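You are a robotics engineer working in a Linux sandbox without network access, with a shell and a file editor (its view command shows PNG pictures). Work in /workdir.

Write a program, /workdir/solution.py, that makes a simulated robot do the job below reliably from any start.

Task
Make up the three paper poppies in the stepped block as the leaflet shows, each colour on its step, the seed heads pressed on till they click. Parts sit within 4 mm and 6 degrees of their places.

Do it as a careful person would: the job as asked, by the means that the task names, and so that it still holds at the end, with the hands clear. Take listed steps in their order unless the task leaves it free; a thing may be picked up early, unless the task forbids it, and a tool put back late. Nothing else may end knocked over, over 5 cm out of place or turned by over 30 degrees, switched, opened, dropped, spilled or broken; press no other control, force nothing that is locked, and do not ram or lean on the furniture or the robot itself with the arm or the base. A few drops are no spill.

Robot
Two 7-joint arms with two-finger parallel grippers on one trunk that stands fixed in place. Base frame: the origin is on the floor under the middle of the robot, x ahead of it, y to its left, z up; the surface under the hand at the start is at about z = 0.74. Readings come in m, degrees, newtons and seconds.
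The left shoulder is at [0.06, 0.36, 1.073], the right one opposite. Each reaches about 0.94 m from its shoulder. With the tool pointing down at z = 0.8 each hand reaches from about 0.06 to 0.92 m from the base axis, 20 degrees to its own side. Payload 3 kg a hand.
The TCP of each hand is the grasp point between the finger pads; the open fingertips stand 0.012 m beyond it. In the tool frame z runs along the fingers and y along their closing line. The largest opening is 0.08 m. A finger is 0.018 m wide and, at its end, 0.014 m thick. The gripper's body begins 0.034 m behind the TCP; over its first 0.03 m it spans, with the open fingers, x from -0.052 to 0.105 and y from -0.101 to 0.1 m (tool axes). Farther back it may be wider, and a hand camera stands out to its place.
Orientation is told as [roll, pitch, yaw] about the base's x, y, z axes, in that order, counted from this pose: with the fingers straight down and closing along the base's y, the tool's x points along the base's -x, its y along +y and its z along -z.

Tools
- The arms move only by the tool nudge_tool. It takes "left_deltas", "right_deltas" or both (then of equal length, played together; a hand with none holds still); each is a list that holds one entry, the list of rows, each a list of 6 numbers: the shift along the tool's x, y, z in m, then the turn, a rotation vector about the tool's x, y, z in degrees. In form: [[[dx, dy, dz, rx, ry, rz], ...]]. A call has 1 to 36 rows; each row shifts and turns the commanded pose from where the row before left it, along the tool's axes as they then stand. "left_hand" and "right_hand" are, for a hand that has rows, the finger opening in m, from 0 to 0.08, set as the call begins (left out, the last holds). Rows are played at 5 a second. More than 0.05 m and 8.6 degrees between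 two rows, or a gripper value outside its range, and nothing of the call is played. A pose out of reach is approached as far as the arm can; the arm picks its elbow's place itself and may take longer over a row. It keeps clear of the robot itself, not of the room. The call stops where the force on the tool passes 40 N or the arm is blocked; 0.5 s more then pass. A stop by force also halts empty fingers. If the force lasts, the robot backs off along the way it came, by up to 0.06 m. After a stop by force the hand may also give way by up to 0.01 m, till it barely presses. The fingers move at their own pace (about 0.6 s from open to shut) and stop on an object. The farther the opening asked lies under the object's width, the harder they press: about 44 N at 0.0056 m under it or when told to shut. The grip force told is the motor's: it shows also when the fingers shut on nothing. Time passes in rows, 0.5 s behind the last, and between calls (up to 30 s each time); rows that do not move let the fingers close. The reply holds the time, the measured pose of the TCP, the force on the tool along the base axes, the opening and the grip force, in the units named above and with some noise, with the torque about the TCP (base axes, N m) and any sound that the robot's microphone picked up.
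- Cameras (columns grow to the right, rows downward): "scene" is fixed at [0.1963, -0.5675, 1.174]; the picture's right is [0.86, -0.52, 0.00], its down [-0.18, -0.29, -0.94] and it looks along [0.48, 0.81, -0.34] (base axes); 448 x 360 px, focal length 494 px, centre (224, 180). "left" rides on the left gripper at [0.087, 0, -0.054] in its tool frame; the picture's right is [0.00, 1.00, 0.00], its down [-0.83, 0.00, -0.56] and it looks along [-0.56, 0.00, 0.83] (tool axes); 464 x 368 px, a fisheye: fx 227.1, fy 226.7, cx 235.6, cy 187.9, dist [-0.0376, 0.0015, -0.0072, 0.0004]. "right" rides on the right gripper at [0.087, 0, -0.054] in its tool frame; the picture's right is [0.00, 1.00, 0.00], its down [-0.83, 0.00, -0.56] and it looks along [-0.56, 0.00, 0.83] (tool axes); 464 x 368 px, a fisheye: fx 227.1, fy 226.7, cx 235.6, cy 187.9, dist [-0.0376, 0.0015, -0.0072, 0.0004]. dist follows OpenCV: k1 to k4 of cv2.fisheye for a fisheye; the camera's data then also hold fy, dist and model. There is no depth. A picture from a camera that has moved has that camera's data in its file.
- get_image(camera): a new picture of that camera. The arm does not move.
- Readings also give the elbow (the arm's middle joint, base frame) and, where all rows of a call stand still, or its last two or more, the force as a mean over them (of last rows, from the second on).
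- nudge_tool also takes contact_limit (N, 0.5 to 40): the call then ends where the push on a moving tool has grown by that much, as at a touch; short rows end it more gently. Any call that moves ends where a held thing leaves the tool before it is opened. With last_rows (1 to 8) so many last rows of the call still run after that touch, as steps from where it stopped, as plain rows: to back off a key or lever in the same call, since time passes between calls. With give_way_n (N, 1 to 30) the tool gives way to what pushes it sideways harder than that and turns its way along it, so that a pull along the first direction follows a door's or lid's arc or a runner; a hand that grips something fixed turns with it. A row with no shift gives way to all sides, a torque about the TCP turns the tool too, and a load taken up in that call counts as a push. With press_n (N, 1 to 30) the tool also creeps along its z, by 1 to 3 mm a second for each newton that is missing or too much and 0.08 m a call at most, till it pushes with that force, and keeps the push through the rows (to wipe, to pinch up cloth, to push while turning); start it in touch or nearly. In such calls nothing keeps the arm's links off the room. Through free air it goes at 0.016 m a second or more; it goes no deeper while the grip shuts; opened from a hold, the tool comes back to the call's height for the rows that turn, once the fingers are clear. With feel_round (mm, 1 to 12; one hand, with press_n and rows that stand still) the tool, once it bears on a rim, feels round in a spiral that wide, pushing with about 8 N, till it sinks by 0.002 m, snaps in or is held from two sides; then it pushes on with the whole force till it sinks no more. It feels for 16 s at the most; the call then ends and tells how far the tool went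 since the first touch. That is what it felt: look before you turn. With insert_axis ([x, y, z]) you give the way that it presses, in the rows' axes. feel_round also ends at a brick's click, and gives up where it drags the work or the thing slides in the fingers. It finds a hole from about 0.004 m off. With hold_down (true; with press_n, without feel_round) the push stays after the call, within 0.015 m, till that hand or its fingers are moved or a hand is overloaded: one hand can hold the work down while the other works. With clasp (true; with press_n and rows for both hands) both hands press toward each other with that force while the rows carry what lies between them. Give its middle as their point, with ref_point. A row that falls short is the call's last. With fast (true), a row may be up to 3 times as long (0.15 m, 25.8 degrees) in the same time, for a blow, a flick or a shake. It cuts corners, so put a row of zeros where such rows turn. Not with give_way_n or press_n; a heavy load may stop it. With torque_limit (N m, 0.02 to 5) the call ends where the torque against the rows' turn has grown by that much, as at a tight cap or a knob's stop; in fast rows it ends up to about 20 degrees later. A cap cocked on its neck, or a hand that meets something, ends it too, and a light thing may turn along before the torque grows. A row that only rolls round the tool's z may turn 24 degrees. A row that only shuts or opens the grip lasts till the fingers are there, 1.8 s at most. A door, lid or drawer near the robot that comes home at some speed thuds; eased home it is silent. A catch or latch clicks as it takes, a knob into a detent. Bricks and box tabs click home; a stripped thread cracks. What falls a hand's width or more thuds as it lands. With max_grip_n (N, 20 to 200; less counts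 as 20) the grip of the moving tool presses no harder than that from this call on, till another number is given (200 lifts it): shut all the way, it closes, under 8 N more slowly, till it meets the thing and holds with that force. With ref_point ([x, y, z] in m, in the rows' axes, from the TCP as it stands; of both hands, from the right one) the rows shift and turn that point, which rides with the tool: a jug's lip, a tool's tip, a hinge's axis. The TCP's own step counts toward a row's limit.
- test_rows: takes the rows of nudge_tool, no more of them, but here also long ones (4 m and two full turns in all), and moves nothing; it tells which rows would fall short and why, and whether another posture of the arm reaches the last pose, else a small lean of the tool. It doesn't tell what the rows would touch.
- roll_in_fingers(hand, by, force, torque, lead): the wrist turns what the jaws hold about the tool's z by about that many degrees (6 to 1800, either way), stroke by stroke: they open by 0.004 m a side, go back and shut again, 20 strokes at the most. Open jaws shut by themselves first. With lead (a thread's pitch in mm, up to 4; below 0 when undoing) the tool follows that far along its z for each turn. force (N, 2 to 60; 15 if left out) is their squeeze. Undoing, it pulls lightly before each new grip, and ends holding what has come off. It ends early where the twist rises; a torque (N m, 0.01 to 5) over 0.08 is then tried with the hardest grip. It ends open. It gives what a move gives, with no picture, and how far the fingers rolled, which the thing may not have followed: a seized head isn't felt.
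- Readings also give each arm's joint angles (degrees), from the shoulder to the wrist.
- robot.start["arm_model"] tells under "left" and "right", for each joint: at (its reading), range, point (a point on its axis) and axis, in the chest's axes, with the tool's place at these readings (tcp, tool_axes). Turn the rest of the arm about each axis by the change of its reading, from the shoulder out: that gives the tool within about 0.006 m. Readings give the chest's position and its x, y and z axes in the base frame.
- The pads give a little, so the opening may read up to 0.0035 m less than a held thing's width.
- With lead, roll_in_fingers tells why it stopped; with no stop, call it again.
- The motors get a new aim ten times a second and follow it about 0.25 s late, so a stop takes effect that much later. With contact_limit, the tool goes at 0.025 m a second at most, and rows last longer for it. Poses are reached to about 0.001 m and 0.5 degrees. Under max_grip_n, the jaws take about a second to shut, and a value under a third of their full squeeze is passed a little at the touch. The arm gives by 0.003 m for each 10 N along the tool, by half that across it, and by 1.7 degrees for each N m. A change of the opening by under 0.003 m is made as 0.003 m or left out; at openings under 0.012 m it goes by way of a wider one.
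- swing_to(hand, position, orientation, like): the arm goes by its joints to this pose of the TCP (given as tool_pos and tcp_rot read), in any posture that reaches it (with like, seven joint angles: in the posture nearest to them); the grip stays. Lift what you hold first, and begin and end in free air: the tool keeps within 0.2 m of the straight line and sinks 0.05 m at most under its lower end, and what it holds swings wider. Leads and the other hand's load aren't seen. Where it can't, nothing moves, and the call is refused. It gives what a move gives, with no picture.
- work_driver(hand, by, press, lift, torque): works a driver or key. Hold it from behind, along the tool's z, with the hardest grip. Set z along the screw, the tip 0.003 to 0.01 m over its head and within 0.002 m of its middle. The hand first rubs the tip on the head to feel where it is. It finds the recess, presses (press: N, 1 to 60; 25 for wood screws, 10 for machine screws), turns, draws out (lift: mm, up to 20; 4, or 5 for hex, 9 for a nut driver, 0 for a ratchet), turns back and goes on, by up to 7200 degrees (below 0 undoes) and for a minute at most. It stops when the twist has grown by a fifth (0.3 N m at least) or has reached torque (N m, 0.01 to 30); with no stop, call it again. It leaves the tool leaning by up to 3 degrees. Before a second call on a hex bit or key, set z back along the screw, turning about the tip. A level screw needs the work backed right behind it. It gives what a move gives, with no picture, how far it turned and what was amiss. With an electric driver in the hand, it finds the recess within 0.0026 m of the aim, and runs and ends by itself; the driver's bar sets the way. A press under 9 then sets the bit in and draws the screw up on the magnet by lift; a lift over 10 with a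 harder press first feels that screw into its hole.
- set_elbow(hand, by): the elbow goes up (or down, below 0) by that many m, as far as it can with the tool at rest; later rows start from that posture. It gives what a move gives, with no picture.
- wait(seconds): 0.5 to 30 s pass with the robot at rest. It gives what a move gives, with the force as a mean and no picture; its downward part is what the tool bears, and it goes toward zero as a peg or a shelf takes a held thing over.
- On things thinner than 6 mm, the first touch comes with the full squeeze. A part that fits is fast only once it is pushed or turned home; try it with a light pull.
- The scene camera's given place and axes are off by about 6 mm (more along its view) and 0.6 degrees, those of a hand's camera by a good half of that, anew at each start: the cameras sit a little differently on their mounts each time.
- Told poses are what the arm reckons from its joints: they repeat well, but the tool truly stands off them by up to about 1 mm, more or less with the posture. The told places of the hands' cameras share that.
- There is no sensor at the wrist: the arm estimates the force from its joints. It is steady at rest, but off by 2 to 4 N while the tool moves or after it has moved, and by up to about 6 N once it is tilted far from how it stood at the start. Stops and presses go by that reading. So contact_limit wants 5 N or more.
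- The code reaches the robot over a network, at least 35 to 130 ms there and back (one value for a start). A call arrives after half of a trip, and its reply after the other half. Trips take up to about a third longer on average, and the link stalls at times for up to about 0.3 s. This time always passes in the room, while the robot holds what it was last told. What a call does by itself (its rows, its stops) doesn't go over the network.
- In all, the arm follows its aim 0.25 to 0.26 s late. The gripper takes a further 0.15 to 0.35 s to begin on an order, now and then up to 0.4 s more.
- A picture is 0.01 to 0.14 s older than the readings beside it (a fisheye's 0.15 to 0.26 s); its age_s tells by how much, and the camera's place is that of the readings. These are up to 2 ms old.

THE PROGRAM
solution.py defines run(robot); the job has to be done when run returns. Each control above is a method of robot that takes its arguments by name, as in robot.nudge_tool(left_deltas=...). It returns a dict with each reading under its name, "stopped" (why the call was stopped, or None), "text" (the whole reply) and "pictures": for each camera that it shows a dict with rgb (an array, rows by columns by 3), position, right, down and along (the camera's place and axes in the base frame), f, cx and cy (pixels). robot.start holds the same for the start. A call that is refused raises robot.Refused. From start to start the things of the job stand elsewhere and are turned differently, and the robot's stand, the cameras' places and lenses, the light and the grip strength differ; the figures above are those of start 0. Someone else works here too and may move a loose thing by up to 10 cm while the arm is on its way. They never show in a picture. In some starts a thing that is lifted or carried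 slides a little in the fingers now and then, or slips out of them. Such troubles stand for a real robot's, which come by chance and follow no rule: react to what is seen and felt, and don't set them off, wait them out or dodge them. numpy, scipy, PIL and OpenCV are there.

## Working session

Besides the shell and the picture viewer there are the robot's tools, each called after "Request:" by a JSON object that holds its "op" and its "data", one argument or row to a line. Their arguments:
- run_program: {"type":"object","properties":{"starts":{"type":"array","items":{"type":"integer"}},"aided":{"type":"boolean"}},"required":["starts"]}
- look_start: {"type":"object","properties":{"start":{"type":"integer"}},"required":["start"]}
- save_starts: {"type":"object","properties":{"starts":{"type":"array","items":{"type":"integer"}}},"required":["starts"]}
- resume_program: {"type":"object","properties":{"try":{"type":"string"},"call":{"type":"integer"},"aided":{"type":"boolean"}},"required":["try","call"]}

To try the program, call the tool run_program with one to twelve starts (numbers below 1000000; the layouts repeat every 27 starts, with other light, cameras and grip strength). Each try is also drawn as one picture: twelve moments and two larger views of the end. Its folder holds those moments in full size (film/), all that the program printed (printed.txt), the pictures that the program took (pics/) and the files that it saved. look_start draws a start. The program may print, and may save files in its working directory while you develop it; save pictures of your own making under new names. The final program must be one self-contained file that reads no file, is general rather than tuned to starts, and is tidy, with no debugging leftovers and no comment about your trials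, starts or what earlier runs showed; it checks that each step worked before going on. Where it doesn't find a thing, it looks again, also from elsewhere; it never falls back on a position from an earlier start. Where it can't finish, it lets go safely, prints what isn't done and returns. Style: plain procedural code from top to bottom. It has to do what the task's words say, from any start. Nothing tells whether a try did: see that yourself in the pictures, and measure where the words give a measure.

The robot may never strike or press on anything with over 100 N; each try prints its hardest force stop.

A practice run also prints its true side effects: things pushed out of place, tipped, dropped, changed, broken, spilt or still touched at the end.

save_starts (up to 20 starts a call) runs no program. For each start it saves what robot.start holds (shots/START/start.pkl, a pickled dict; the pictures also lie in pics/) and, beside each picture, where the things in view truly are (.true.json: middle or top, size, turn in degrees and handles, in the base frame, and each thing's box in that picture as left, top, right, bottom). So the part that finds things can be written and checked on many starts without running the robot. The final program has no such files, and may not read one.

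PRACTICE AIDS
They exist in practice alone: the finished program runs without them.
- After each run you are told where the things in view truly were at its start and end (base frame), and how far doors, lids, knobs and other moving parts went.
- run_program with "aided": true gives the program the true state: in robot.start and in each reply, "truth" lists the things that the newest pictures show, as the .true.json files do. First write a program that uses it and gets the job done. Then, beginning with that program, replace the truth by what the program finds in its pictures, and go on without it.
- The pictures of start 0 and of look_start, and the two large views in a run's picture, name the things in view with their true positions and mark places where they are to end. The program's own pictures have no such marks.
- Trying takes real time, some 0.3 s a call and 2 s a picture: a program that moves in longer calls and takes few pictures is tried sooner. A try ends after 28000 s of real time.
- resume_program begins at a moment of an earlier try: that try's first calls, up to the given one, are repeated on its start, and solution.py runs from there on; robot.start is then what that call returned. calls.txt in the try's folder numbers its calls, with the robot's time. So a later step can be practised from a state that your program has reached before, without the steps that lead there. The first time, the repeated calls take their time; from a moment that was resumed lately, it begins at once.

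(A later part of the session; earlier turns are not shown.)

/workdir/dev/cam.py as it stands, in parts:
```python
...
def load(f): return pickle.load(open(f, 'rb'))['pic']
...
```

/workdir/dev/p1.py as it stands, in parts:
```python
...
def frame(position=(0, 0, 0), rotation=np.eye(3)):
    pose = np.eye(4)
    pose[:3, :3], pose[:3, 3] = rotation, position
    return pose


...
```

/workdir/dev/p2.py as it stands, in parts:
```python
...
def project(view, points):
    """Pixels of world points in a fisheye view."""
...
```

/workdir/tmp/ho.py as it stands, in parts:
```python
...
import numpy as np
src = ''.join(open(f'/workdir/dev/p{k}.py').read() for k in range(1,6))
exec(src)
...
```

Request:
{"op": "run_program", "data": {
  "starts": [1000,1001,1002,1003,1004,1005,1006,1007,1008,1009,1010,1011]
}}

```text
start 1000: the program ran to its end; ended at 909 s after 602 calls; force stops 0; side effects: none; picture: runs/045_start1000/film.png
truly, at the start (base frame, m): stepped block middle [0.621, 0.311, 0.767], turned -87.0 degrees; poppy stem middle [0.799, 0.007, 0.814], turned -83.0 degrees; leaf collar middle [0.729, 0.297, 0.751], turned -134.0 degrees; large orange petal cup middle [0.647, -0.074, 0.754], turned -10.0 degrees; small orange petal cup middle [0.765, 0.39, 0.753], turned -70.0 degrees; poppy stem middle [0.806, -0.045, 0.814], turned -83.0 degrees; leaf collar middle [0.746, 0.099, 0.751], turned 95.0 degrees; large yellow petal cup middle [0.436, 0.522, 0.754], turned -127.0 degrees; small yellow petal cup middle [0.448, 0.225, 0.753], turned 1.0 degrees; poppy stem middle [0.812, -0.096, 0.814], turned -83.0 degrees; leaf collar middle [0.473, 0.104, 0.751], turned 80.0 degrees; large pink petal cup middle [0.744, 0.507, 0.754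], turned -19.0 degrees; small pink petal cup middle [0.791, 0.2, 0.753], turned -174.0 degrees; seed head middle [0.647, 0.093, 0.749], turned 93.0 degrees; seed head middle [0.55, 0.04, 0.749], turned -90.0 degrees; seed head middle [0.393, 0.159, 0.749], turned -152.0 degrees
truly, at the end (base frame, m): stepped block middle [0.621, 0.311, 0.767], turned -87.0 degrees; poppy stem middle [0.626, 0.217, 0.814], turned -80.0 degrees; leaf collar middle [0.62, 0.311, 0.819], turned 42.0 degrees; large orange petal cup middle [0.615, 0.405, 0.896], turned 58.0 degrees; small orange petal cup middle [0.615, 0.405, 0.903], turned 40.0 degrees; poppy stem middle [0.621, 0.311, 0.826], turned -82.0 degrees; leaf collar middle [0.615, 0.405, 0.831], turned 129.0 degrees; large yellow petal cup middle [0.621, 0.311, 0.884], turned -158.0 degrees; small yellow petal cup middle [0.621, 0.31, 0.891], turned 37.0 degrees; leaf collar middle [0.626, 0.217, 0.807], turned 112.0 degrees; large pink petal cup middle [0.626, 0.217, 0.872], turned -158.0 degrees; small pink petal cup middle [0.626, 0.217, 0.879], turned 128.0 degrees; seed head middle [0.626, 0.217, 0.89], turned -57.0 degrees; seed head middle [0.615, 0.405, 0.914], turned -49.0 degrees; seed head middle [0.621, 0.311, 0.902], turned -54.0 degrees; lantern base middle [0.645, -0.48, 0.755], turned -90.0 degrees
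collar: the collar is not where it was
The three poppies are made up.

start 1001: the program ran to its end; ended at 866 s after 597 calls; force stops 0; side effects: none; picture: runs/045_start1001/film.png
truly, at the start (base frame, m): stepped block middle [0.642, 0.259, 0.767], turned -98.0 degrees; poppy stem middle [0.772, 0.055, 0.814], turned -97.0 degrees; leaf collar middle [0.473, 0.33, 0.751], turned 64.0 degrees; large orange petal cup middle [0.664, -0.001, 0.754], turned -1.0 degrees; small orange petal cup middle [0.747, 0.267, 0.753], turned 95.0 degrees; poppy stem middle [0.766, 0.003, 0.814], turned -97.0 degrees; leaf collar middle [0.457, 0.089, 0.751], turned -24.0 degrees; large yellow petal cup middle [0.568, 0.503, 0.754], turned 25.0 degrees; small yellow petal cup middle [0.567, 0.061, 0.753], turned 162.0 degrees; poppy stem middle [0.759, -0.048, 0.814], turned -97.0 degrees; leaf collar middle [0.677, -0.11, 0.751], turned -3.0 degrees; large pink petal cup middle [0.727, 0.484, 0.754], turned -142.0 degrees; small pink petal cup middle [0.741, 0.179, 0.753], turned -93.0 degrees; seed head middle [0.81, -0.121, 0.749], turned 21.0 degrees; seed head middle [0.457, -0.045, 0.749], turned 69.0 degrees; seed head middle [0.654, 0.073, 0.749], turned 44.0 degrees
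truly, at the end (base frame, m): stepped block middle [0.642, 0.259, 0.767], turned -98.0 degrees; poppy stem middle [0.629, 0.166, 0.814], turned -58.0 degrees; leaf collar middle [0.629, 0.166, 0.807], turned 101.0 degrees; large orange petal cup middle [0.655, 0.353, 0.896], turned 45.0 degrees; small orange petal cup middle [0.655, 0.353, 0.903], turned 26.0 degrees; poppy stem middle [0.642, 0.259, 0.826], turned -77.0 degrees; leaf collar middle [0.642, 0.26, 0.819], turned 29.0 degrees; large yellow petal cup middle [0.642, 0.259, 0.884], turned -28.0 degrees; small yellow petal cup middle [0.642, 0.26, 0.891], turned 118.0 degrees; poppy stem middle [0.655, 0.352, 0.838], turned -106.0 degrees; leaf collar middle [0.654, 0.353, 0.831], turned -63.0 degrees; large pink petal cup middle [0.629, 0.166, 0.872], turned 48.0 degrees; small pink petal cup middle [0.629, 0.166, 0.879], turned 28.0 degrees; seed head middle [0.655, 0.352, 0.914], turned -57.0 degrees; seed head middle [0.642, 0.259, 0.902], turned -54.0 degrees; seed head middle [0.629, 0.166, 0.89], turned -83.0 degrees
The three poppies are made up.

start 1002: the program ran to its end; ended at 1048 s after 674 calls; force stops 0; side effects: none; picture: runs/045_start1002/film.png
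truly, at the start (base frame, m): stepped block middle [0.673, 0.23, 0.767], turned -83.0 degrees; poppy stem middle [0.835, 0.061, 0.814], turned -84.0 degrees; leaf collar middle [0.529, 0.2, 0.751], turned 72.0 degrees; large orange petal cup middle [0.559, -0.118, 0.754], turned -38.0 degrees; small orange petal cup middle [0.815, 0.207, 0.753], turned 93.0 degrees; poppy stem middle [0.84, 0.009, 0.814], turned -84.0 degrees; leaf collar middle [0.696, 0.439, 0.751], turned -177.0 degrees; large yellow petal cup middle [0.39, 0.405, 0.754], turned 47.0 degrees; small yellow petal cup middle [0.686, -0.107, 0.753], turned -57.0 degrees; poppy stem middle [0.845, -0.042, 0.814], turned -84.0 degrees; leaf collar middle [0.355, 0.188, 0.751], turned 10.0 degrees; large pink petal cup middle [0.581, 0.499, 0.754], turned 108.0 degrees; small pink petal cup middle [0.553, 0.349, 0.753], turned 17.0 degrees; seed head middle [0.685, 0.03, 0.749], turned -45.0 degrees; seed head middle [0.76, -0.037, 0.749], turned 55.0 degrees; seed head middle [0.578, 0.084, 0.749], turned -143.0 degrees
truly, at the end (base frame, m): stepped block middle [0.673, 0.23, 0.767], turned -83.0 degrees; poppy stem middle [0.685, 0.137, 0.814], turned -126.0 degrees; leaf collar middle [0.661, 0.324, 0.831], turned 133.0 degrees; large orange petal cup middle [0.661, 0.324, 0.896], turned -11.0 degrees; small orange petal cup middle [0.661, 0.323, 0.903], turned 42.0 degrees; poppy stem middle [0.673, 0.23, 0.826], turned -78.0 degrees; leaf collar middle [0.685, 0.137, 0.807], turned 116.0 degrees; large yellow petal cup middle [0.673, 0.231, 0.884], turned 61.0 degrees; small yellow petal cup middle [0.672, 0.23, 0.891], turned -49.0 degrees; poppy stem middle [0.661, 0.324, 0.838], turned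 -85.0 degrees; leaf collar middle [0.672, 0.23, 0.819], turned -136.0 degrees; large pink petal cup middle [0.685, 0.137, 0.872], turned 63.0 degrees; small pink petal cup middle [0.685, 0.137, 0.879], turned -44.0 degrees; seed head middle [0.661, 0.324, 0.914], turned -36.0 degrees; seed head middle [0.673, 0.23, 0.902], turned -54.0 degrees; seed head middle [0.685, 0.137, 0.89], turned -64.0 degrees
collar: the collar is not where it was
head: the right hand did not get there: stopped in row 5 (right hand): the held thing left the tool; the commanded pose is now the measured one
The three poppies are made up.

start 1003: the program ran to its end; ended at 1309 s after 800 calls; force stops 0; side effects: none; picture: runs/045_start1003/film.png
truly, at the start (base frame, m): stepped block middle [0.692, 0.354, 0.767], turned 74.0 degrees; poppy stem middle [0.829, 0.204, 0.814], turned -91.0 degrees; leaf collar middle [0.525, 0.429, 0.751], turned -37.0 degrees; large orange petal cup middle [0.682, 0.132, 0.754], turned -102.0 degrees; small orange petal cup middle [0.834, 0.44, 0.753], turned -56.0 degrees; poppy stem middle [0.828, 0.152, 0.814], turned -91.0 degrees; leaf collar middle [0.428, 0.121, 0.751], turned 40.0 degrees; large yellow petal cup middle [0.654, 0.57, 0.754], turned -9.0 degrees; small yellow petal cup middle [0.502, 0.291, 0.753], turned 30.0 degrees; poppy stem middle [0.827, 0.1, 0.814], turned -91.0 degrees; leaf collar middle [0.577, 0.014, 0.751], turned 50.0 degrees; large pink petal cup middle [0.796, 0.573, 0.754], turned 129.0 degrees; small pink petal cup middle [0.835, 0.282, 0.753], turned -145.0 degrees; seed head middle [0.586, 0.11, 0.749], turned -177.0 degrees; seed head middle [0.863, 0.009, 0.749], turned 49.0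 degrees; seed head middle [0.77, 0.005, 0.749], turned -109.0 degrees
truly, at the end (base frame, m): stepped block middle [0.692, 0.354, 0.767], turned 74.0 degrees; poppy stem middle [0.718, 0.445, 0.814], turned -47.0 degrees; leaf collar middle [0.717, 0.445, 0.807], turned -86.0 degrees; large orange petal cup middle [0.666, 0.264, 0.896], turned -70.0 degrees; small orange petal cup middle [0.666, 0.263, 0.903], turned -71.0 degrees; poppy stem middle [0.692, 0.355, 0.826], turned -63.0 degrees; leaf collar middle [0.666, 0.264, 0.831], turned 110.0 degrees; large yellow petal cup middle [0.692, 0.355, 0.884], turned -70.0 degrees; small yellow petal cup middle [0.692, 0.355, 0.891], turned 20.0 degrees; poppy stem middle [0.666, 0.264, 0.838], turned -93.0 degrees; leaf collar middle [0.692, 0.354, 0.819], turned -159.0 degrees; large pink petal cup middle [0.718, 0.445, 0.872], turned 3.0 degrees; small pink petal cup middle [0.717, 0.445, 0.879], turned -159.0 degrees; seed head middle [0.718, 0.445, 0.89], turned -22.0 degrees; seed head middle [0.925, -0.054, 0.749], turned -176.0 degrees; seed head middle [0.692, 0.355, 0.902], turned -55.0 degrees
stem: the right hand did not get there: stopped in row 6 (right hand): the force on the tool changed by as much as was asked; the commanded pose now lies on the row's line, as far along as the tool got
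stem: the head is not where it was
collar: the left hand did not get there: stopped in row 10 (left hand): the held thing left the tool; the commanded pose is now the measured one
head: no hand can get at the head
head: no hand can get at the head
head: no hand can get at the head
head: no hand can get at the head
head: no hand can get at the head
head: no hand can get at the head
Not done: the head of the orange flower is not on, nor what comes after it

start 1004: the program ran to its end; ended at 1577 s after 969 calls; force stops 0; side effects: none; picture: runs/045_start1004/film.png
truly, at the start (base frame, m): stepped block middle [0.68, 0.241, 0.767], turned -85.0 degrees; poppy stem middle [0.809, 0.12, 0.814], turned -97.0 degrees; leaf collar middle [0.575, 0.375, 0.751], turned -95.0 degrees; large orange petal cup middle [0.664, -0.002, 0.754], turned -168.0 degrees; small orange petal cup middle [0.78, 0.492, 0.753], turned -52.0 degrees; poppy stem middle [0.803, 0.069, 0.814], turned -97.0 degrees; leaf collar middle [0.477, 0.515, 0.751], turned 66.0 degrees; large yellow petal cup middle [0.573, 0.628, 0.754], turned -169.0 degrees; small yellow petal cup middle [0.533, 0.205, 0.753], turned 174.0 degrees; poppy stem middle [0.796, 0.017, 0.814], turned -97.0 degrees; leaf collar middle [0.44, 0.158, 0.751], turned 99.0 degrees; large pink petal cup middle [0.648, 0.505, 0.754], turned -17.0 degrees; small pink petal cup middle [0.783, 0.25, 0.753], turned 32.0 degrees; seed head middle [0.516, 0.27, 0.749], turned 151.0 degrees; seed head middle [0.455, 0.368, 0.749], turned 58.0 degrees; seed head middle [0.87, -0.109, 0.749], turned 125.0 degrees
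truly, at the end (base frame, m): stepped block middle [0.68, 0.241, 0.767], turned -85.0 degrees; poppy stem middle [0.688, 0.148, 0.814], turned -82.0 degrees; leaf collar middle [0.68, 0.242, 0.819], turned 42.0 degrees; large orange petal cup middle [0.672, 0.335, 0.896], turned -157.0 degrees; small orange petal cup middle [0.672, 0.335, 0.903], turned 129.0 degrees; poppy stem middle [0.68, 0.242, 0.826], turned -58.0 degrees; leaf collar middle [0.673, 0.335, 0.831], turned 130.0 degrees; large yellow petal cup middle [0.68, 0.242, 0.884], turned 132.0 degrees; small yellow petal cup middle [0.681, 0.242, 0.891], turned 130.0 degrees; poppy stem middle [0.672, 0.335, 0.838], turned -114.0 degrees; leaf collar middle [0.689, 0.148, 0.807], turned 114.0 degrees; large pink petal cup middle [0.688, 0.148, 0.872], turned -157.0 degrees; small pink petal cup middle [0.688, 0.148, 0.879], turned 39.0 degrees; seed head middle [0.688, 0.148, 0.89], turned -83.0 degrees; seed head middle [0.68, 0.242, 0.902], turned -128.0 degrees; seed head middle [0.672, 0.335, 0.914], turned -33.0 degrees
collar: the right hand did not get there: stopped in row 6 (right hand): the force on the tool changed by as much as was asked; the commanded pose now lies on the row's line, as far along as the tool got
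collar: the right hand did not get there: stopped in row 5 (right hand): the force on the tool changed by as much as was asked; the commanded pose now lies on the row's line, as far along as the tool got
collar: the right hand did not get there: stopped in row 6 (right hand): the force on the tool changed by as much as was asked; the commanded pose now lies on the row's line, as far along as the tool got
collar: the right hand did not get there: stopped in row 6 (right hand): the force on the tool changed by as much as was asked; the commanded pose now lies on the row's line, as far along as the tool got
head: the right hand did not get there: stopped in row 5 (right hand): the held thing left the tool; the commanded pose is now the measured one
head: the right hand did not get there: stopped in row 6 (right hand): the force on the tool changed by as much as was asked; the commanded pose now lies on the row's line, as far along as the tool got
The three poppies are made up.

start 1005: the program ran to its end; ended at 1085 s after 718 calls; force stops 0; side effects: none; picture: runs/045_start1005/film.png
truly, at the start (base frame, m): stepped block middle [0.681, 0.224, 0.767], turned -91.0 degrees; poppy stem middle [0.803, 0.057, 0.814], turned -103.0 degrees; leaf collar middle [0.523, 0.334, 0.751], turned 26.0 degrees; large orange petal cup middle [0.497, -0.082, 0.754], turned -92.0 degrees; small orange petal cup middle [0.803, 0.43, 0.753], turned 122.0 degrees; poppy stem middle [0.792, 0.006, 0.814], turned -103.0 degrees; leaf collar middle [0.503, 0.241, 0.751], turned 80.0 degrees; large yellow petal cup middle [0.44, 0.486, 0.754], turned -157.0 degrees; small yellow petal cup middle [0.782, 0.151, 0.753], turned -79.0 degrees; poppy stem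 middle [0.781, -0.045, 0.814], turned -103.0 degrees; leaf collar middle [0.463, 0.076, 0.751], turned -99.0 degrees; large pink petal cup middle [0.687, 0.478, 0.754], turned -28.0 degrees; small pink petal cup middle [0.656, 0.034, 0.753], turned 11.0 degrees; seed head middle [0.554, 0.125, 0.749], turned 138.0 degrees; seed head middle [0.442, 0.159, 0.749], turned 89.0 degrees; seed head middle [0.877, -0.052, 0.749], turned 9.0 degrees
truly, at the end (base frame, m): stepped block middle [0.681, 0.224, 0.767], turned -91.0 degrees; poppy stem middle [0.68, 0.13, 0.814], turned -27.0 degrees; leaf collar middle [0.682, 0.318, 0.831], turned -55.0 degrees; large orange petal cup middle [0.682, 0.318, 0.896], turned -19.0 degrees; small orange petal cup middle [0.682, 0.318, 0.903], turned 124.0 degrees; poppy stem middle [0.681, 0.224, 0.826], turned -89.0 degrees; leaf collar middle [0.68, 0.13, 0.807], turned -68.0 degrees; large yellow petal cup middle [0.681, 0.224, 0.884], turned -163.0 degrees; small yellow petal cup middle [0.681, 0.224, 0.891], turned -145.0 degrees; poppy stem middle [0.682, 0.318, 0.838], turned -104.0 degrees; leaf collar middle [0.681, 0.224, 0.819], turned -143.0 degrees; large pink petal cup middle [0.68, 0.13, 0.872], turned -164.0 degrees; small pink petal cup middle [0.68, 0.13, 0.879], turned 37.0 degrees; seed head middle [0.681, 0.224, 0.902], turned -84.0 degrees; seed head middle [0.68, 0.13, 0.89], turned -61.0 degrees; seed head middle [0.682, 0.318, 0.914], turned -54.0 degrees
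head: the right hand did not get there: stopped in row 2 (right hand): the held thing left the tool; the commanded pose is now the measured one
The three poppies are made up.

start 1006: the program ran to its end; ended at 679 s after 450 calls; force stops 0; side effects: none; picture: runs/045_start1006/film.png
truly, at the start (base frame, m): stepped block middle [0.571, 0.294, 0.767], turned 92.0 degrees; poppy stem middle [0.808, 0.116, 0.814], turned -88.0 degrees; leaf collar middle [0.439, 0.358, 0.751], turned 124.0 degrees; large orange petal cup middle [0.455, 0.15, 0.754], turned -90.0 degrees; small orange petal cup middle [0.803, 0.456, 0.753], turned 32.0 degrees; poppy stem middle [0.81, 0.064, 0.814], turned -88.0 degrees; leaf collar middle [0.496, 0.021, 0.751], turned -103.0 degrees; large yellow petal cup middle [0.498, 0.501, 0.754], turned 76.0 degrees; small yellow petal cup middle [0.733, -0.054, 0.753], turned 5.0 degrees; poppy stem middle [0.813, 0.013, 0.814], turned -88.0 degrees; leaf collar middle [0.589, -0.053, 0.751], turned 21.0 degrees; large pink petal cup middle [0.691, 0.451, 0.754], turned 19.0 degrees; small pink petal cup middle [0.789, 0.242, 0.753], turned -150.0 degrees; seed head middle [0.574, 0.014, 0.749], turned -19.0 degrees; seed head middle [0.412, 0.282, 0.749], turned -62.0 degrees; seed head middle [0.566, 0.099, 0.749], turned -152.0 degrees
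truly, at the end (base frame, m): stepped block middle [0.571, 0.294, 0.767], turned 92.0 degrees; poppy stem middle [0.567, 0.388, 0.814], turned -56.0 degrees; leaf collar middle [0.566, 0.388, 0.807], turned 113.0 degrees; large orange petal cup middle [0.575, 0.2, 0.896], turned -51.0 degrees; small orange petal cup middle [0.803, 0.456, 0.753], turned 32.0 degrees; poppy stem middle [0.57, 0.294, 0.826], turned -71.0 degrees; leaf collar middle [0.575, 0.2, 0.831], turned -54.0 degrees; large yellow petal cup middle [0.57, 0.293, 0.884], turned 21.0 degrees; small yellow petal cup middle [0.734, -0.054, 0.753], turned 4.0 degrees; poppy stem middle [0.575, 0.2, 0.838], turned -101.0 degrees; leaf collar middle [0.57, 0.293, 0.819], turned 41.0 degrees; large pink petal cup middle [0.566, 0.388, 0.872], turned 19.0 degrees; small pink petal cup middle [0.567, 0.387, 0.879], turned -143.0 degrees; seed head middle [0.574, 0.014, 0.749], turned -19.0 degrees; seed head middle [0.368, 0.028, 0.749], turned -89.0 degrees; seed head middle [0.37, -0.092, 0.749], turned 29.0 degrees
collar: the collar is not where it was
small yellow: the left hand did not get there: out of reach
small yellow: the left hand did not get there: out of reach
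small yellow: the left hand did not get there: out of reach
small yellow: the left hand did not get there: out of reach
small yellow: the left hand did not get there: out of reach
small yellow: the left hand did not get there: out of reach
Not done: the small yellow of the yellow flower is not on, nor what comes after it

start 1007: the program ran to its end; ended at 990 s after 634 calls; force stops 0; side effects: none; picture: runs/045_start1007/film.png
truly, at the start (base frame, m): stepped block middle [0.727, 0.308, 0.767], turned -88.0 degrees; poppy stem middle [0.82, 0.062, 0.814], turned -79.0 degrees; leaf collar middle [0.539, 0.381, 0.751], turned -18.0 degrees; large orange petal cup middle [0.51, 0.208, 0.754], turned 105.0 degrees; small orange petal cup middle [0.601, 0.641, 0.753], turned 5.0 degrees; poppy stem middle [0.83, 0.011, 0.814], turned -79.0 degrees; leaf collar middle [0.831, 0.174, 0.751], turned -148.0 degrees; large yellow petal cup middle [0.506, 0.484, 0.754], turned -59.0 degrees; small yellow petal cup middle [0.731, -0.07, 0.753], turned 79.0 degrees; poppy stem middle [0.84, -0.04, 0.814], turned -79.0 degrees; leaf collar middle [0.572, 0.07, 0.751], turned 131.0 degrees; large pink petal cup middle [0.686, 0.534, 0.754], turned -84.0 degrees; small pink petal cup middle [0.814, 0.498, 0.753], turned -81.0 degrees; seed head middle [0.606, 0.313, 0.749], turned -60.0 degrees; seed head middle [0.61, -0.012, 0.749], turned -59.0 degrees; seed head middle [0.618, 0.228, 0.749], turned 27.0 degrees
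truly, at the end (base frame, m): stepped block middle [0.727, 0.308, 0.767], turned -88.0 degrees; poppy stem middle [0.729, 0.214, 0.814], turned -93.0 degrees; leaf collar middle [0.724, 0.402, 0.831], turned -53.0 degrees; large orange petal cup middle [0.724, 0.402, 0.896], turned 129.0 degrees; small orange petal cup middle [0.723, 0.402, 0.903], turned -53.0 degrees; poppy stem middle [0.726, 0.308, 0.826], turned -74.0 degrees; leaf collar middle [0.726, 0.308, 0.819], turned 40.0 degrees; large yellow petal cup middle [0.726, 0.308, 0.884], turned -89.0 degrees; small yellow petal cup middle [0.726, 0.308, 0.891], turned -143.0 degrees; poppy stem middle [0.724, 0.402, 0.838], turned -63.0 degrees; leaf collar middle [0.729, 0.214, 0.807], turned 111.0 degrees; large pink petal cup middle [0.729, 0.214, 0.872], turned -87.0 degrees; small pink petal cup middle [0.729, 0.214, 0.879], turned 39.0 degrees; seed head middle [0.729, 0.214, 0.89], turned -68.0 degrees; seed head middle [0.724, 0.402, 0.914], turned -50.0 degrees; seed head middle [0.726, 0.308, 0.902], turned -68.0 degrees
The three poppies are made up.

start 1008: the program ran to its end; ended at 1030 s after 691 calls; force stops 0; side effects: none; picture: runs/045_start1008/film.png
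truly, at the start (base frame, m): stepped block middle [0.67, 0.309, 0.767], turned -91.0 degrees; poppy stem middle [0.762, 0.022, 0.814], turned -74.0 degrees; leaf collar middle [0.547, 0.265, 0.751], turned -93.0 degrees; large orange petal cup middle [0.552, 0.026, 0.754], turned -175.0 degrees; small orange petal cup middle [0.466, 0.345, 0.753], turned -102.0 degrees; poppy stem middle [0.776, -0.028, 0.814], turned -74.0 degrees; leaf collar middle [0.817, 0.184, 0.751], turned 113.0 degrees; large yellow petal cup middle [0.539, 0.497, 0.754], turned 17.0 degrees; small yellow petal cup middle [0.534, 0.142, 0.753], turned 81.0 degrees; poppy stem middle [0.79, -0.078, 0.814], turned -74.0 degrees; leaf collar middle [0.455, -0.097, 0.751], turned -9.0 degrees; large pink petal cup middle [0.784, 0.44, 0.754], turned -144.0 degrees; small pink petal cup middle [0.786, 0.293, 0.753], turned 29.0 degrees; seed head middle [0.591, 0.235, 0.749], turned -21.0 degrees; seed head middle [0.448, 0.188, 0.749], turned 139.0 degrees; seed head middle [0.434, 0.269, 0.749], turned -16.0 degrees
truly, at the end (base frame, m): stepped block middle [0.67, 0.309, 0.767], turned -91.0 degrees; poppy stem middle [0.669, 0.215, 0.814], turned -60.0 degrees; leaf collar middle [0.67, 0.403, 0.831], turned -56.0 degrees; large orange petal cup middle [0.671, 0.403, 0.896], turned -161.0 degrees; small orange petal cup middle [0.671, 0.403, 0.903], turned -56.0 degrees; poppy stem middle [0.67, 0.309, 0.826], turned -76.0 degrees; leaf collar middle [0.669, 0.215, 0.807], turned 108.0 degrees; large yellow petal cup middle [0.67, 0.309, 0.884], turned -18.0 degrees; small yellow petal cup middle [0.67, 0.308, 0.891], turned 126.0 degrees; poppy stem middle [0.671, 0.403, 0.838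], turned -46.0 degrees; leaf collar middle [0.67, 0.309, 0.819], turned 36.0 degrees; large pink petal cup middle [0.669, 0.215, 0.872], turned -163.0 degrees; small pink petal cup middle [0.669, 0.215, 0.879], turned -54.0 degrees; seed head middle [0.671, 0.403, 0.914], turned -24.0 degrees; seed head middle [0.67, 0.309, 0.902], turned -45.0 degrees; seed head middle [0.669, 0.215, 0.89], turned -71.0 degrees
collar: the collar is not where it was
The three poppies are made up.

start 1009: the program ran to its end; ended at 1058 s after 677 calls; force stops 0; side effects: none; picture: runs/045_start1009/film.png
truly, at the start (base frame, m): stepped block middle [0.693, 0.251, 0.767], turned -91.0 degrees; poppy stem middle [0.775, 0.138, 0.814], turned -89.0 degrees; leaf collar middle [0.541, 0.487, 0.751], turned -63.0 degrees; large orange petal cup middle [0.453, 0.06, 0.754], turned 98.0 degrees; small orange petal cup middle [0.588, 0.261, 0.753], turned 177.0 degrees; poppy stem middle [0.776, 0.086, 0.814], turned -89.0 degrees; leaf collar middle [0.503, 0.317, 0.751], turned 91.0 degrees; large yellow petal cup middle [0.398, 0.559, 0.754], turned 105.0 degrees; small yellow petal cup middle [0.789, 0.247, 0.753], turned -48.0 degrees; poppy stem middle [0.776, 0.034, 0.814], turned -89.0 degrees; leaf collar middle [0.555, 0.054, 0.751], turned -102.0 degrees; large pink petal cup middle [0.769, 0.542, 0.754], turned -108.0 degrees; small pink petal cup middle [0.81, 0.408, 0.753], turned 78.0 degrees; seed head middle [0.848, 0.094, 0.749], turned -117.0 degrees; seed head middle [0.614, 0.064, 0.749], turned 109.0 degrees; seed head middle [0.643, 0.473, 0.749], turned 75.0 degrees
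truly, at the end (base frame, m): stepped block middle [0.693, 0.251, 0.767], turned -91.0 degrees; poppy stem middle [0.691, 0.158, 0.814], turned -91.0 degrees; leaf collar middle [0.693, 0.251, 0.819], turned -143.0 degrees; large orange petal cup middle [0.694, 0.345, 0.896], turned 126.0 degrees; small orange petal cup middle [0.694, 0.345, 0.903], turned 126.0 degrees; poppy stem middle [0.693, 0.252, 0.826], turned -75.0 degrees; leaf collar middle [0.691, 0.157, 0.807], turned 109.0 degrees; large yellow petal cup middle [0.693, 0.252, 0.884], turned 54.0 degrees; small yellow petal cup middle [0.692, 0.252, 0.891], turned -147.0 degrees; poppy stem middle [0.695, 0.345, 0.838], turned -76.0 degrees; leaf collar middle [0.695, 0.345, 0.831], turned -56.0 degrees; large pink petal cup middle [0.691, 0.157, 0.872], turned -92.0 degrees; small pink petal cup middle [0.691, 0.158, 0.879], turned 36.0 degrees; seed head middle [0.695, 0.345, 0.914], turned -40.0 degrees; seed head middle [0.691, 0.158, 0.89], turned -66.0 degrees; seed head middle [0.693, 0.252, 0.902], turned -52.0 degrees
large orange: the large orange is not where it was
The three poppies are made up.

start 1010: the program ran to its end; ended at 914 s after 608 calls; force stops 0; side effects: none; picture: runs/045_start1010/film.png
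truly, at the start (base frame, m): stepped block middle [0.687, 0.257, 0.767], turned -76.0 degrees; poppy stem middle [0.808, 0.017, 0.814], turned -89.0 degrees; leaf collar middle [0.419, 0.289, 0.751], turned -85.0 degrees; large orange petal cup middle [0.468, -0.008, 0.754], turned -124.0 degrees; small orange petal cup middle [0.718, 0.505, 0.753], turned 115.0 degrees; poppy stem middle [0.808, -0.035, 0.814], turned -89.0 degrees; leaf collar middle [0.539, 0.24, 0.751], turned -107.0 degrees; large yellow petal cup middle [0.547, 0.626, 0.754], turned -2.0 degrees; small yellow petal cup middle [0.708, -0.083, 0.753], turned -129.0 degrees; poppy stem middle [0.809, -0.087, 0.814], turned -89.0 degrees; leaf collar middle [0.412, 0.164, 0.751], turned -16.0 degrees; large pink petal cup middle [0.541, 0.363, 0.754], turned -177.0 degrees; small pink petal cup middle [0.812, 0.451, 0.753], turned -103.0 degrees; seed head middle [0.601, -0.083, 0.749], turned 74.0 degrees; seed head middle [0.565, 0.071, 0.749], turned 126.0 degrees; seed head middle [0.707, 0.037, 0.749], turned 87.0 degrees
truly, at the end (base frame, m): stepped block middle [0.687, 0.257, 0.767], turned -76.0 degrees; poppy stem middle [0.71, 0.165, 0.814], turned -90.0 degrees; leaf collar middle [0.687, 0.257, 0.819], turned -130.0 degrees; large orange petal cup middle [0.665, 0.348, 0.896], turned -77.0 degrees; small orange petal cup middle [0.665, 0.348, 0.903], turned 48.0 degrees; poppy stem middle [0.687, 0.257, 0.826], turned -76.0 degrees; leaf collar middle [0.665, 0.348, 0.831], turned -41.0 degrees; large yellow petal cup middle [0.687, 0.257, 0.884], turned -4.0 degrees; small yellow petal cup middle [0.688, 0.257, 0.891], turned -130.0 degrees; poppy stem middle [0.665,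 0.348, 0.838], turned -38.0 degrees; leaf collar middle [0.71, 0.165, 0.807], turned -55.0 degrees; large pink petal cup middle [0.71, 0.165, 0.872], turned 141.0 degrees; small pink petal cup middle [0.71, 0.165, 0.879], turned -130.0 degrees; seed head middle [0.665, 0.348, 0.914], turned -46.0 degrees; seed head middle [0.71, 0.165, 0.89], turned -85.0 degrees; seed head middle [0.687, 0.257, 0.902], turned -58.0 degrees
collar: the collar is not where it was
The three poppies are made up.

start 1011: the program ran to its end; ended at 1010 s after 673 calls; force stops 0; side effects: none; picture: runs/045_start1011/film.png
truly, at the start (base frame, m): stepped block middle [0.665, 0.3, 0.767], turned -90.0 degrees; poppy stem middle [0.77, 0.086, 0.814], turned -75.0 degrees; leaf collar middle [0.449, 0.427, 0.751], turned -72.0 degrees; large orange petal cup middle [0.536, -0.021, 0.754], turned 139.0 degrees; small orange petal cup middle [0.786, 0.456, 0.753], turned -9.0 degrees; poppy stem middle [0.784, 0.035, 0.814], turned -75.0 degrees; leaf collar middle [0.594, 0.371, 0.751], turned -92.0 degrees; large yellow petal cup middle [0.459, 0.548, 0.754], turned 146.0 degrees; small yellow petal cup middle [0.811, 0.196, 0.753], turned -162.0 degrees; poppy stem middle [0.797, -0.015, 0.814], turned -75.0 degrees; leaf collar middle [0.585, 0.109, 0.751], turned -15.0 degrees; large pink petal cup middle [0.672, 0.519, 0.754], turned -18.0 degrees; small pink petal cup middle [0.759, 0.357, 0.753], turned 32.0 degrees; seed head middle [0.425, 0.122, 0.749], turned 3.0 degrees; seed head middle [0.545, 0.367, 0.749], turned 33.0 degrees; seed head middle [0.459, 0.325, 0.749], turned 162.0 degrees
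truly, at the end (base frame, m): stepped block middle [0.665, 0.3, 0.767], turned -90.0 degrees; poppy stem middle [0.665, 0.206, 0.814], turned -60.0 degrees; leaf collar middle [0.665, 0.206, 0.807], turned -71.0 degrees; large orange petal cup middle [0.665, 0.394, 0.896], turned -162.0 degrees; small orange petal cup middle [0.664, 0.394, 0.903], turned -55.0 degrees; poppy stem middle [0.665, 0.3, 0.826], turned -75.0 degrees; leaf collar middle [0.665, 0.394, 0.831], turned 126.0 degrees; large yellow petal cup middle [0.665, 0.301, 0.884], turned 126.0 degrees; small yellow petal cup middle [0.664, 0.301, 0.891], turned -146.0 degrees; poppy stem middle [0.665, 0.394, 0.838], turned -75.0 degrees; leaf collar middle [0.664, 0.3, 0.819], turned -144.0 degrees; large pink petal cup middle [0.665, 0.206, 0.872], turned -17.0 degrees; small pink petal cup middle [0.665, 0.206, 0.879], turned 35.0 degrees; seed head middle [0.665, 0.394, 0.915], turned -44.0 degrees; seed head middle [0.665, 0.301, 0.902], turned -51.0 degrees; seed head middle [0.665, 0.206, 0.89], turned -41.0 degrees
The three poppies are made up.
```

```bash
cd /workdir; ls runs/045_start1006 runs/045_start1006/pics | head -20; sed -n '325,350p' runs/045_start1006/calls.txt | cut -c1-250; grep -n -i "stop\|short\|reach" runs/045_start1006/calls.txt | head -20 | cut -c1-250
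```

```text
runs/045_start1006:
calls.txt
film
film.png
pics
printed.txt
solution.py

runs/045_start1006/pics:
000_left.json
000_left.png
000_right.json
000_right.png
000_scene.json
000_scene.png
003_left.json
003_left.png
006_left.json
006_left.png
008_left.json
325 500.7 s get_image
326 501.9 s nudge_tool
327 502.0 s get_image
328 503.1 s nudge_tool
329 504.3 s nudge_tool
330 505.3 s nudge_tool
331 507.1 s nudge_tool
332 508.9 s nudge_tool
333 509.0 s get_image
334 511.5 s nudge_tool
335 513.3 s nudge_tool
336 513.4 s get_image
337 514.4 s nudge_tool
338 514.5 s get_image
339 515.0 s test_rows
340 517.6 s nudge_tool
341 518.5 s set_elbow
342 521.0 s nudge_tool
343 521.0 s get_image
344 522.2 s nudge_tool
345 524.8 s nudge_tool
346 524.9 s get_image
347 526.0 s nudge_tool
348 528.4 s nudge_tool
349 530.2 s nudge_tool
350 533.4 s nudge_tool
```

View /workdir/runs/045_start1003/film.png

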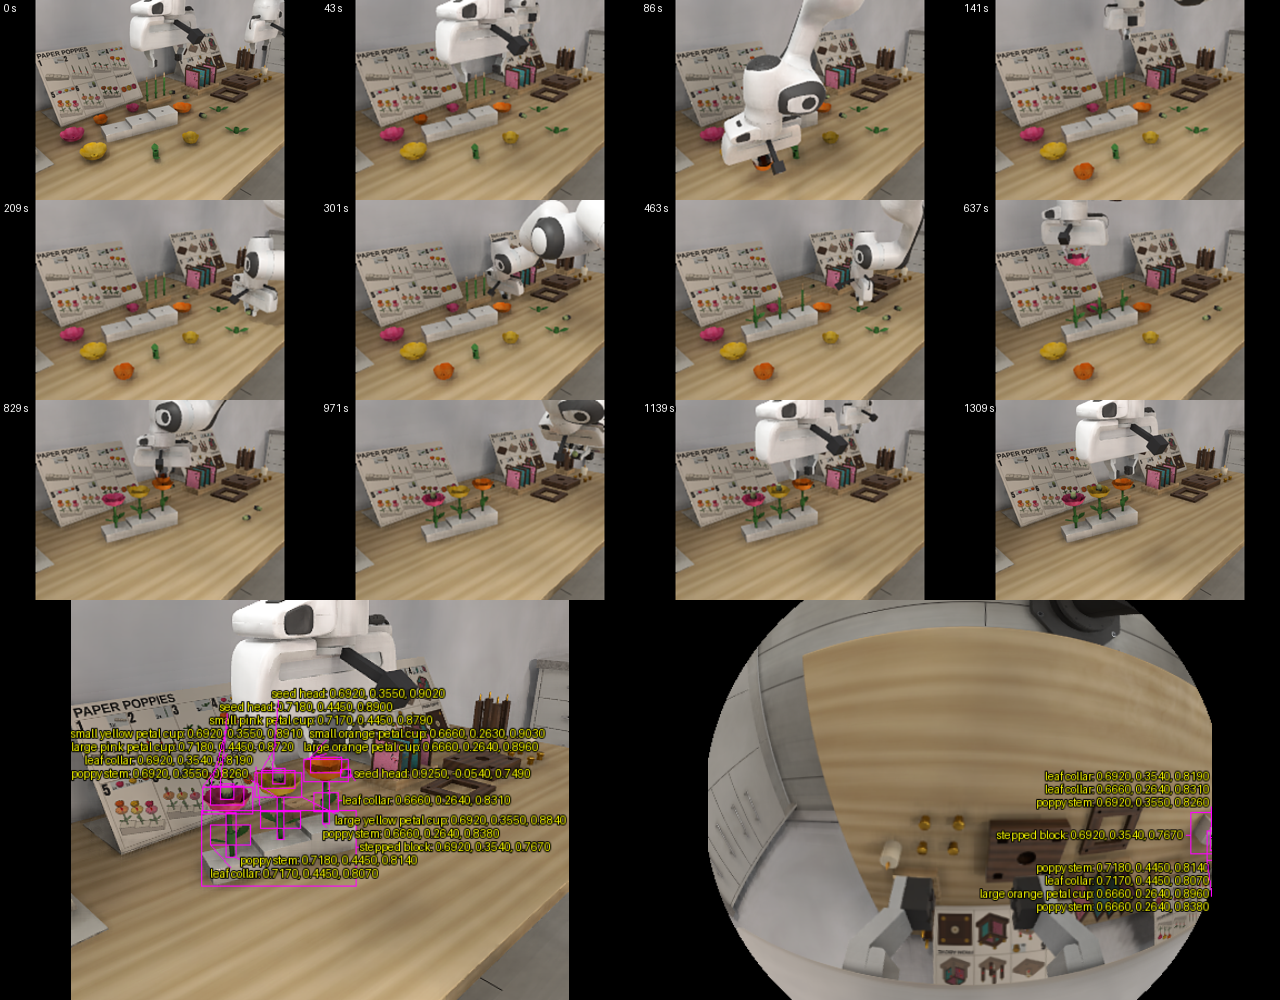

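```bash
cd /workdir/runs/045_start1003; python3 - <<'EOF'
import json,glob,numpy as np
for f in sorted(glob.glob('pics/*.json'))[:75]:
    d=json.load(open(f)); 
    if f.endswith('000_left.json'): print(d.keys())
    print(f[5:-5],np.round(d['position'],3),np.round(d['along'],2))
EOF
sed -n '1,200p' calls.txt | awk '{printf "%s:%s:%s ",$1,$2,substr($4,1,3)}' | cut -c1-3000
```

```text
dict_keys(['position', 'right', 'down', 'along', 'f', 'cx', 'cy', 'fy', 'dist', 'model', 'age_s'])
000_left [0.409 0.413 1.103] [ 0.56  0.   -0.83]
000_right [ 0.392 -0.078  1.065] [ 0.56  0.   -0.83]
000_scene [0.065 0.839 1.18 ] [ 0.67 -0.63 -0.39]
005_left [0.333 0.3   1.103] [ 0.56  0.   -0.83]
007_left [0.333 0.551 1.104] [ 0.56  0.   -0.83]
009_left [0.653 0.55  1.102] [ 0.56  0.   -0.83]
012_left [0.876 0.42  1.102] [-0.56  0.   -0.83]
015_left [0.865 0.14  1.103] [-0.56  0.   -0.83]
018_left [0.612 0.201 1.103] [ 0.56  0.   -0.83]
020_left [0.332 0.081 1.103] [ 0.56  0.   -0.83]
025_right [ 0.333 -0.149  1.104] [ 0.56  0.   -0.83]
028_right [0.514 0.    1.104] [ 0.56  0.   -0.83]
032_right [ 0.866 -0.121  1.104] [-0.57  0.   -0.82]
035_right [ 0.653 -0.149  1.104] [ 0.57 -0.   -0.82]
042_left [0.742 0.466 0.844] [ 0.7  -0.18 -0.69]
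046_left [0.739 0.466 0.803] [ 0.7  -0.19 -0.69]
059_left [0.418 0.581 0.849] [ 0.7  -0.18 -0.69]
073_left [0.333 0.3   1.103] [ 0.56  0.   -0.83]
075_left [0.332 0.551 1.102] [ 0.56  0.   -0.83]
078_left [0.654 0.55  1.103] [ 0.56  0.   -0.83]
080_left [0.876 0.421 1.102] [-0.56  0.   -0.83]
084_left [0.866 0.141 1.104] [-0.56  0.   -0.83]
086_left [0.613 0.2   1.103] [ 0.56 -0.   -0.83]
089_left [0.333 0.081 1.103] [ 0.56 -0.   -0.83]
093_right [ 0.333 -0.149  1.105] [ 0.56  0.   -0.83]
096_right [5.130e-01 1.000e-03 1.103e+00] [ 0.56  0.   -0.83]
099_right [ 0.866 -0.12   1.102] [-0.56 -0.   -0.83]
102_right [ 0.653 -0.15   1.102] [ 0.56  0.   -0.83]
109_left [0.504 0.141 0.847] [ 0.53 -0.2  -0.83]
113_left [0.503 0.138 0.808] [ 0.54 -0.17 -0.83]
124_left [0.466 0.087 0.854] [-0.17 -0.54 -0.82]
129_left [0.332 0.301 1.103] [ 0.57 -0.   -0.82]
131_left [0.333 0.55  1.104] [ 0.56  0.   -0.83]
133_left [0.653 0.55  1.103] [ 0.56  0.   -0.83]
137_left [0.876 0.42  1.103] [-0.56  0.   -0.83]
140_left [0.866 0.14  1.104] [-0.56 -0.   -0.83]
142_left [0.613 0.201 1.104] [ 0.56 -0.   -0.83]
144_left [0.332 0.08  1.103] [ 0.56  0.   -0.83]
149_right [ 0.332 -0.149  1.104] [ 0.56  0.   -0.83]
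152_right [0.513 0.    1.104] [ 0.56  0.   -0.83]
156_right [ 0.866 -0.119  1.104] [-0.56  0.   -0.83]
158_right [ 0.653 -0.149  1.104] [ 0.56 -0.   -0.83]
165_left [0.768 0.103 0.83 ] [ 0.03 -0.72 -0.69]
168_left [0.768 0.104 0.79 ] [ 0.01 -0.72 -0.69]
181_left [ 0.56  -0.113  0.835] [-0.72 -0.02 -0.7 ]
186_left [0.782 0.286 0.93 ] [ 0.36 -0.62 -0.69]
189_left [0.781 0.289 0.89 ] [ 0.36 -0.63 -0.69]
196_left [0.618 0.448 0.94 ] [ 0.69 -0.2  -0.69]
198_left [0.632 0.495 0.94 ] [ 0.69 -0.2  -0.7 ]
206_left [0.624 0.472 0.892] [ 0.69 -0.19 -0.7 ]
209_left [0.624 0.472 0.937] [ 0.69 -0.19 -0.7 ]
211_left [0.617 0.448 0.936] [ 0.69 -0.19 -0.7 ]
216_left [0.78  0.234 0.93 ] [ 0.36 -0.62 -0.69]
219_left [0.778 0.238 0.891] [ 0.36 -0.63 -0.69]
225_left [0.594 0.382 0.954] [ 0.62 -0.36 -0.7 ]
228_left [0.621 0.425 0.953] [ 0.62 -0.36 -0.7 ]
236_left [0.608 0.405 0.904] [ 0.62 -0.36 -0.7 ]
239_left [0.608 0.405 0.949] [ 0.61 -0.37 -0.7 ]
241_left [0.595 0.384 0.949] [ 0.61 -0.37 -0.7 ]
246_left [0.744 0.146 0.93 ] [ 0.63 -0.36 -0.69]
249_left [0.742 0.15  0.891] [ 0.62 -0.36 -0.69]
255_left [0.569 0.294 0.963] [ 0.61 -0.38 -0.7 ]
257_left [0.595 0.337 0.964] [ 0.62 -0.37 -0.69]
262_left [0.584 0.314 0.917] [ 0.6  -0.37 -0.71]
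266_left [0.584 0.314 0.961] [ 0.6  -0.37 -0.71]
268_left [0.572 0.292 0.961] [ 0.6  -0.37 -0.71]
272_left [0.443 0.46  0.852] [ 0.52 -0.21 -0.83]
275_left [0.444 0.462 0.813] [ 0.52 -0.21 -0.83]
282_left [0.665 0.519 0.98 ] [ 0.19 -0.54 -0.82]
284_left [0.711 0.535 0.98 ] [ 0.19 -0.53 -0.83]
292_left [0.68  0.526 0.905] [ 0.24 -0.53 -0.81]
295_left [0.68  0.526 0.95 ] [ 0.24 -0.53 -0.81]
297_left [0.658 0.515 0.95 ] [ 0.24 -0.53 -0.81]
301_left [0.628 0.08  0.852] [-0.36 -0.44 -0.82]
305_left [0.632 0.082 0.812] [-0.36 -0.43 -0.82]
1:2.9:nud 2:4.0:set 3:5.8:nud 4:5.8:get 5:8.0:nud 6:8.0:get 7:10.6:nud 8:10.6:get 9:16.2:nud 10:16.2:get 11:18.7:nud 12:19.6:set 13:19.6:get 14:25.2:nud 15:25.3:get 16:27.8:nud 17:27.8:get 18:31.5:nud 19:32.6:set 20:35.1:nud 21:35.2:get 22:37.5:nud 23:37.6:get 24:43.1:nud 25:44.2:set 26:44.3:get 27:49.8:nud 28:49.9:get 29:63.2:nud 30:63.2:tes 31:68.5:nud 32:70.9:nud 33:70.9:get 34:72.0:nud 35:74.5:nud 36:74.6:get 37:75.6:nud 38:78.2:nud 39:79.8:nud 40:80.0:tes 41:83.5:nud 42:85.9:nud 43:88.2:nud 44:90.6:nud 45:91.9:nud 46:92.0:get 47:95.0:nud 48:95.0:tes 49:102.6:nud 50:103.7:set 51:113.3:nud 52:114.3:nud 53:118.0:nud 54:125.2:nud 55:126.2:set 56:128.2:nud 57:128.2:get 58:130.4:nud 59:130.5:get 60:133.2:nud 61:133.2:get 62:138.8:nud 63:138.8:get 64:141.2:nud 65:142.1:set 66:142.1:get 67:147.7:nud 68:147.7:get 69:150.1:nud 70:150.1:get 71:153.3:nud 72:154.3:set 73:156.9:nud 74:156.9:get 75:159.1:nud 76:159.2:get 77:164.7:nud 78:165.8:set 79:165.9:get 80:171.4:nud 81:171.5:get 82:186.5:nud 83:187.6:set 84:187.6:tes 85:191.1:nud 86:193.5:nud 87:193.6:get 88:194.6:nud 89:197.2:nud 90:197.2:get 91:198.2:nud 92:200.6:nud 93:202.3:nud 94:202.5:tes 95:206.8:nud 96:209.4:nud 97:211.7:nud 98:214.1:nud 99:215.4:nud 100:215.5:get 101:219.6:nud 102:221.3:nud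 103:225.0:nud 104:225.1:get 105:227.2:nud 106:227.3:get 107:230.0:nud 108:230.1:get 109:235.6:nud 110:236.5:set 111:236.5:get 112:239.1:nud 113:239.9:set 114:240.0:get 115:245.5:nud 116:245.6:get 117:247.9:nud 118:248.0:get 119:251.2:nud 120:252.2:set 121:254.8:nud 122:254.8:get 123:257.1:nud 124:258.0:set 125:258.3:get 126:263.9:nud 127:265.3:set 128:265.4:get 129:270.9:nud 130:271.0:get 131:285.2:nud 132:286.3:set 133:286.3:tes 134:290.2:nud 135:292.5:nud 136:292.6:get 137:293.7:nud 138:296.2:nud 139:296.3:get 140:297.3:nud 141:298.2:nud 142:300.6:nud 143:302.1:nud 144:302.3:tes 145:306.6:nud 146:307.5:set 147:310.0:nud 148:312.4:nud 149:314.8:nud 150:316.1:nud 151:316.2:get 152:318.1:tes 153:323.1:nud 154:324.9:nud 155:324.9:get 156:325.9:nud 157:328.5:nud 158:328.6:get 159:329.6:nud 160:331.9:nud 161:333.7:nud 162:336.4:nud 163:338.2:nud 164:338.2:get 165:339.6:nud 166:339.6:get 167:340.7:nud 168:341.9:nud 169:342.8:nud 170:343.8:nud 171:344.7:nud 172:346.5:nud 173:348.2:nud 174:348.3:get 175:350.7:nud 176:352.4:nud 177:352.5:get 178:353.5:nud 179:353.6:get 180:355.6:tes 181:358.5:nud 182:360.2:nud 183:360.3:get 184:361.3:nud 185:363.9:nud 186:363.9:get 187:365.0:nud 188:367.3:nud 189:369.1:nud 190:371.8:nud 191:373.4:nud 192:373.4:get 193:374.6:nud 194:374.7:get 195:375.7:nud 196:376.9:nud 197:377.9:nud 198:378.8:nud 199:379.8:nud 200:381.5:nud 
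```

```bash
cd /workdir/tmp; cat > crop.py <<'EOF'
"""crop.py dir x y z radius_px scale pic1 pic2 ... : crops of unaided pics round a world point"""
import sys,json,numpy as np,cv2
exec(''.join(open(f'/workdir/dev/p{k}.py').read() for k in range(1,3)))
d=sys.argv[1]; P=np.array(list(map(float,sys.argv[2:5]))); R=int(sys.argv[5]); S=float(sys.argv[6]); T=[]
for n in sys.argv[7:]:
    j=json.load(open(f'/workdir/runs/{d}/pics/{n}.json')); im=cv2.imread(f'/workdir/runs/{d}/pics/{n}.png')
    v={**j,'pose':frame(j['position'],np.array([j['right'],j['down'],j['along']]).T)}
    c=project(v,P[None])[0].round().astype(int)
    im=cv2.copyMakeBorder(im,300,300,300,300,0)[c[1]+300-R:c[1]+300+R,c[0]+300-R:c[0]+300+R]
    im=cv2.resize(im,None,fx=S,fy=S,interpolation=cv2.INTER_CUBIC); cv2.putText(im,n,(4,14),0,.5,(0,255,255),1); T.append(im)
while len(T)%3: T.append(0*T[0])
cv2.imwrite('m1.png',np.vstack([np.hstack(T[i:i+3]) for i in range(0,len(T),3)]))
EOF
python3 crop.py 045_start1003 .89 -.02 .75 70 2.6 015_left 028_right 032_right 084_left 096_right 099_right 140_left 152_right 156_right
```

```text
(no output)
```

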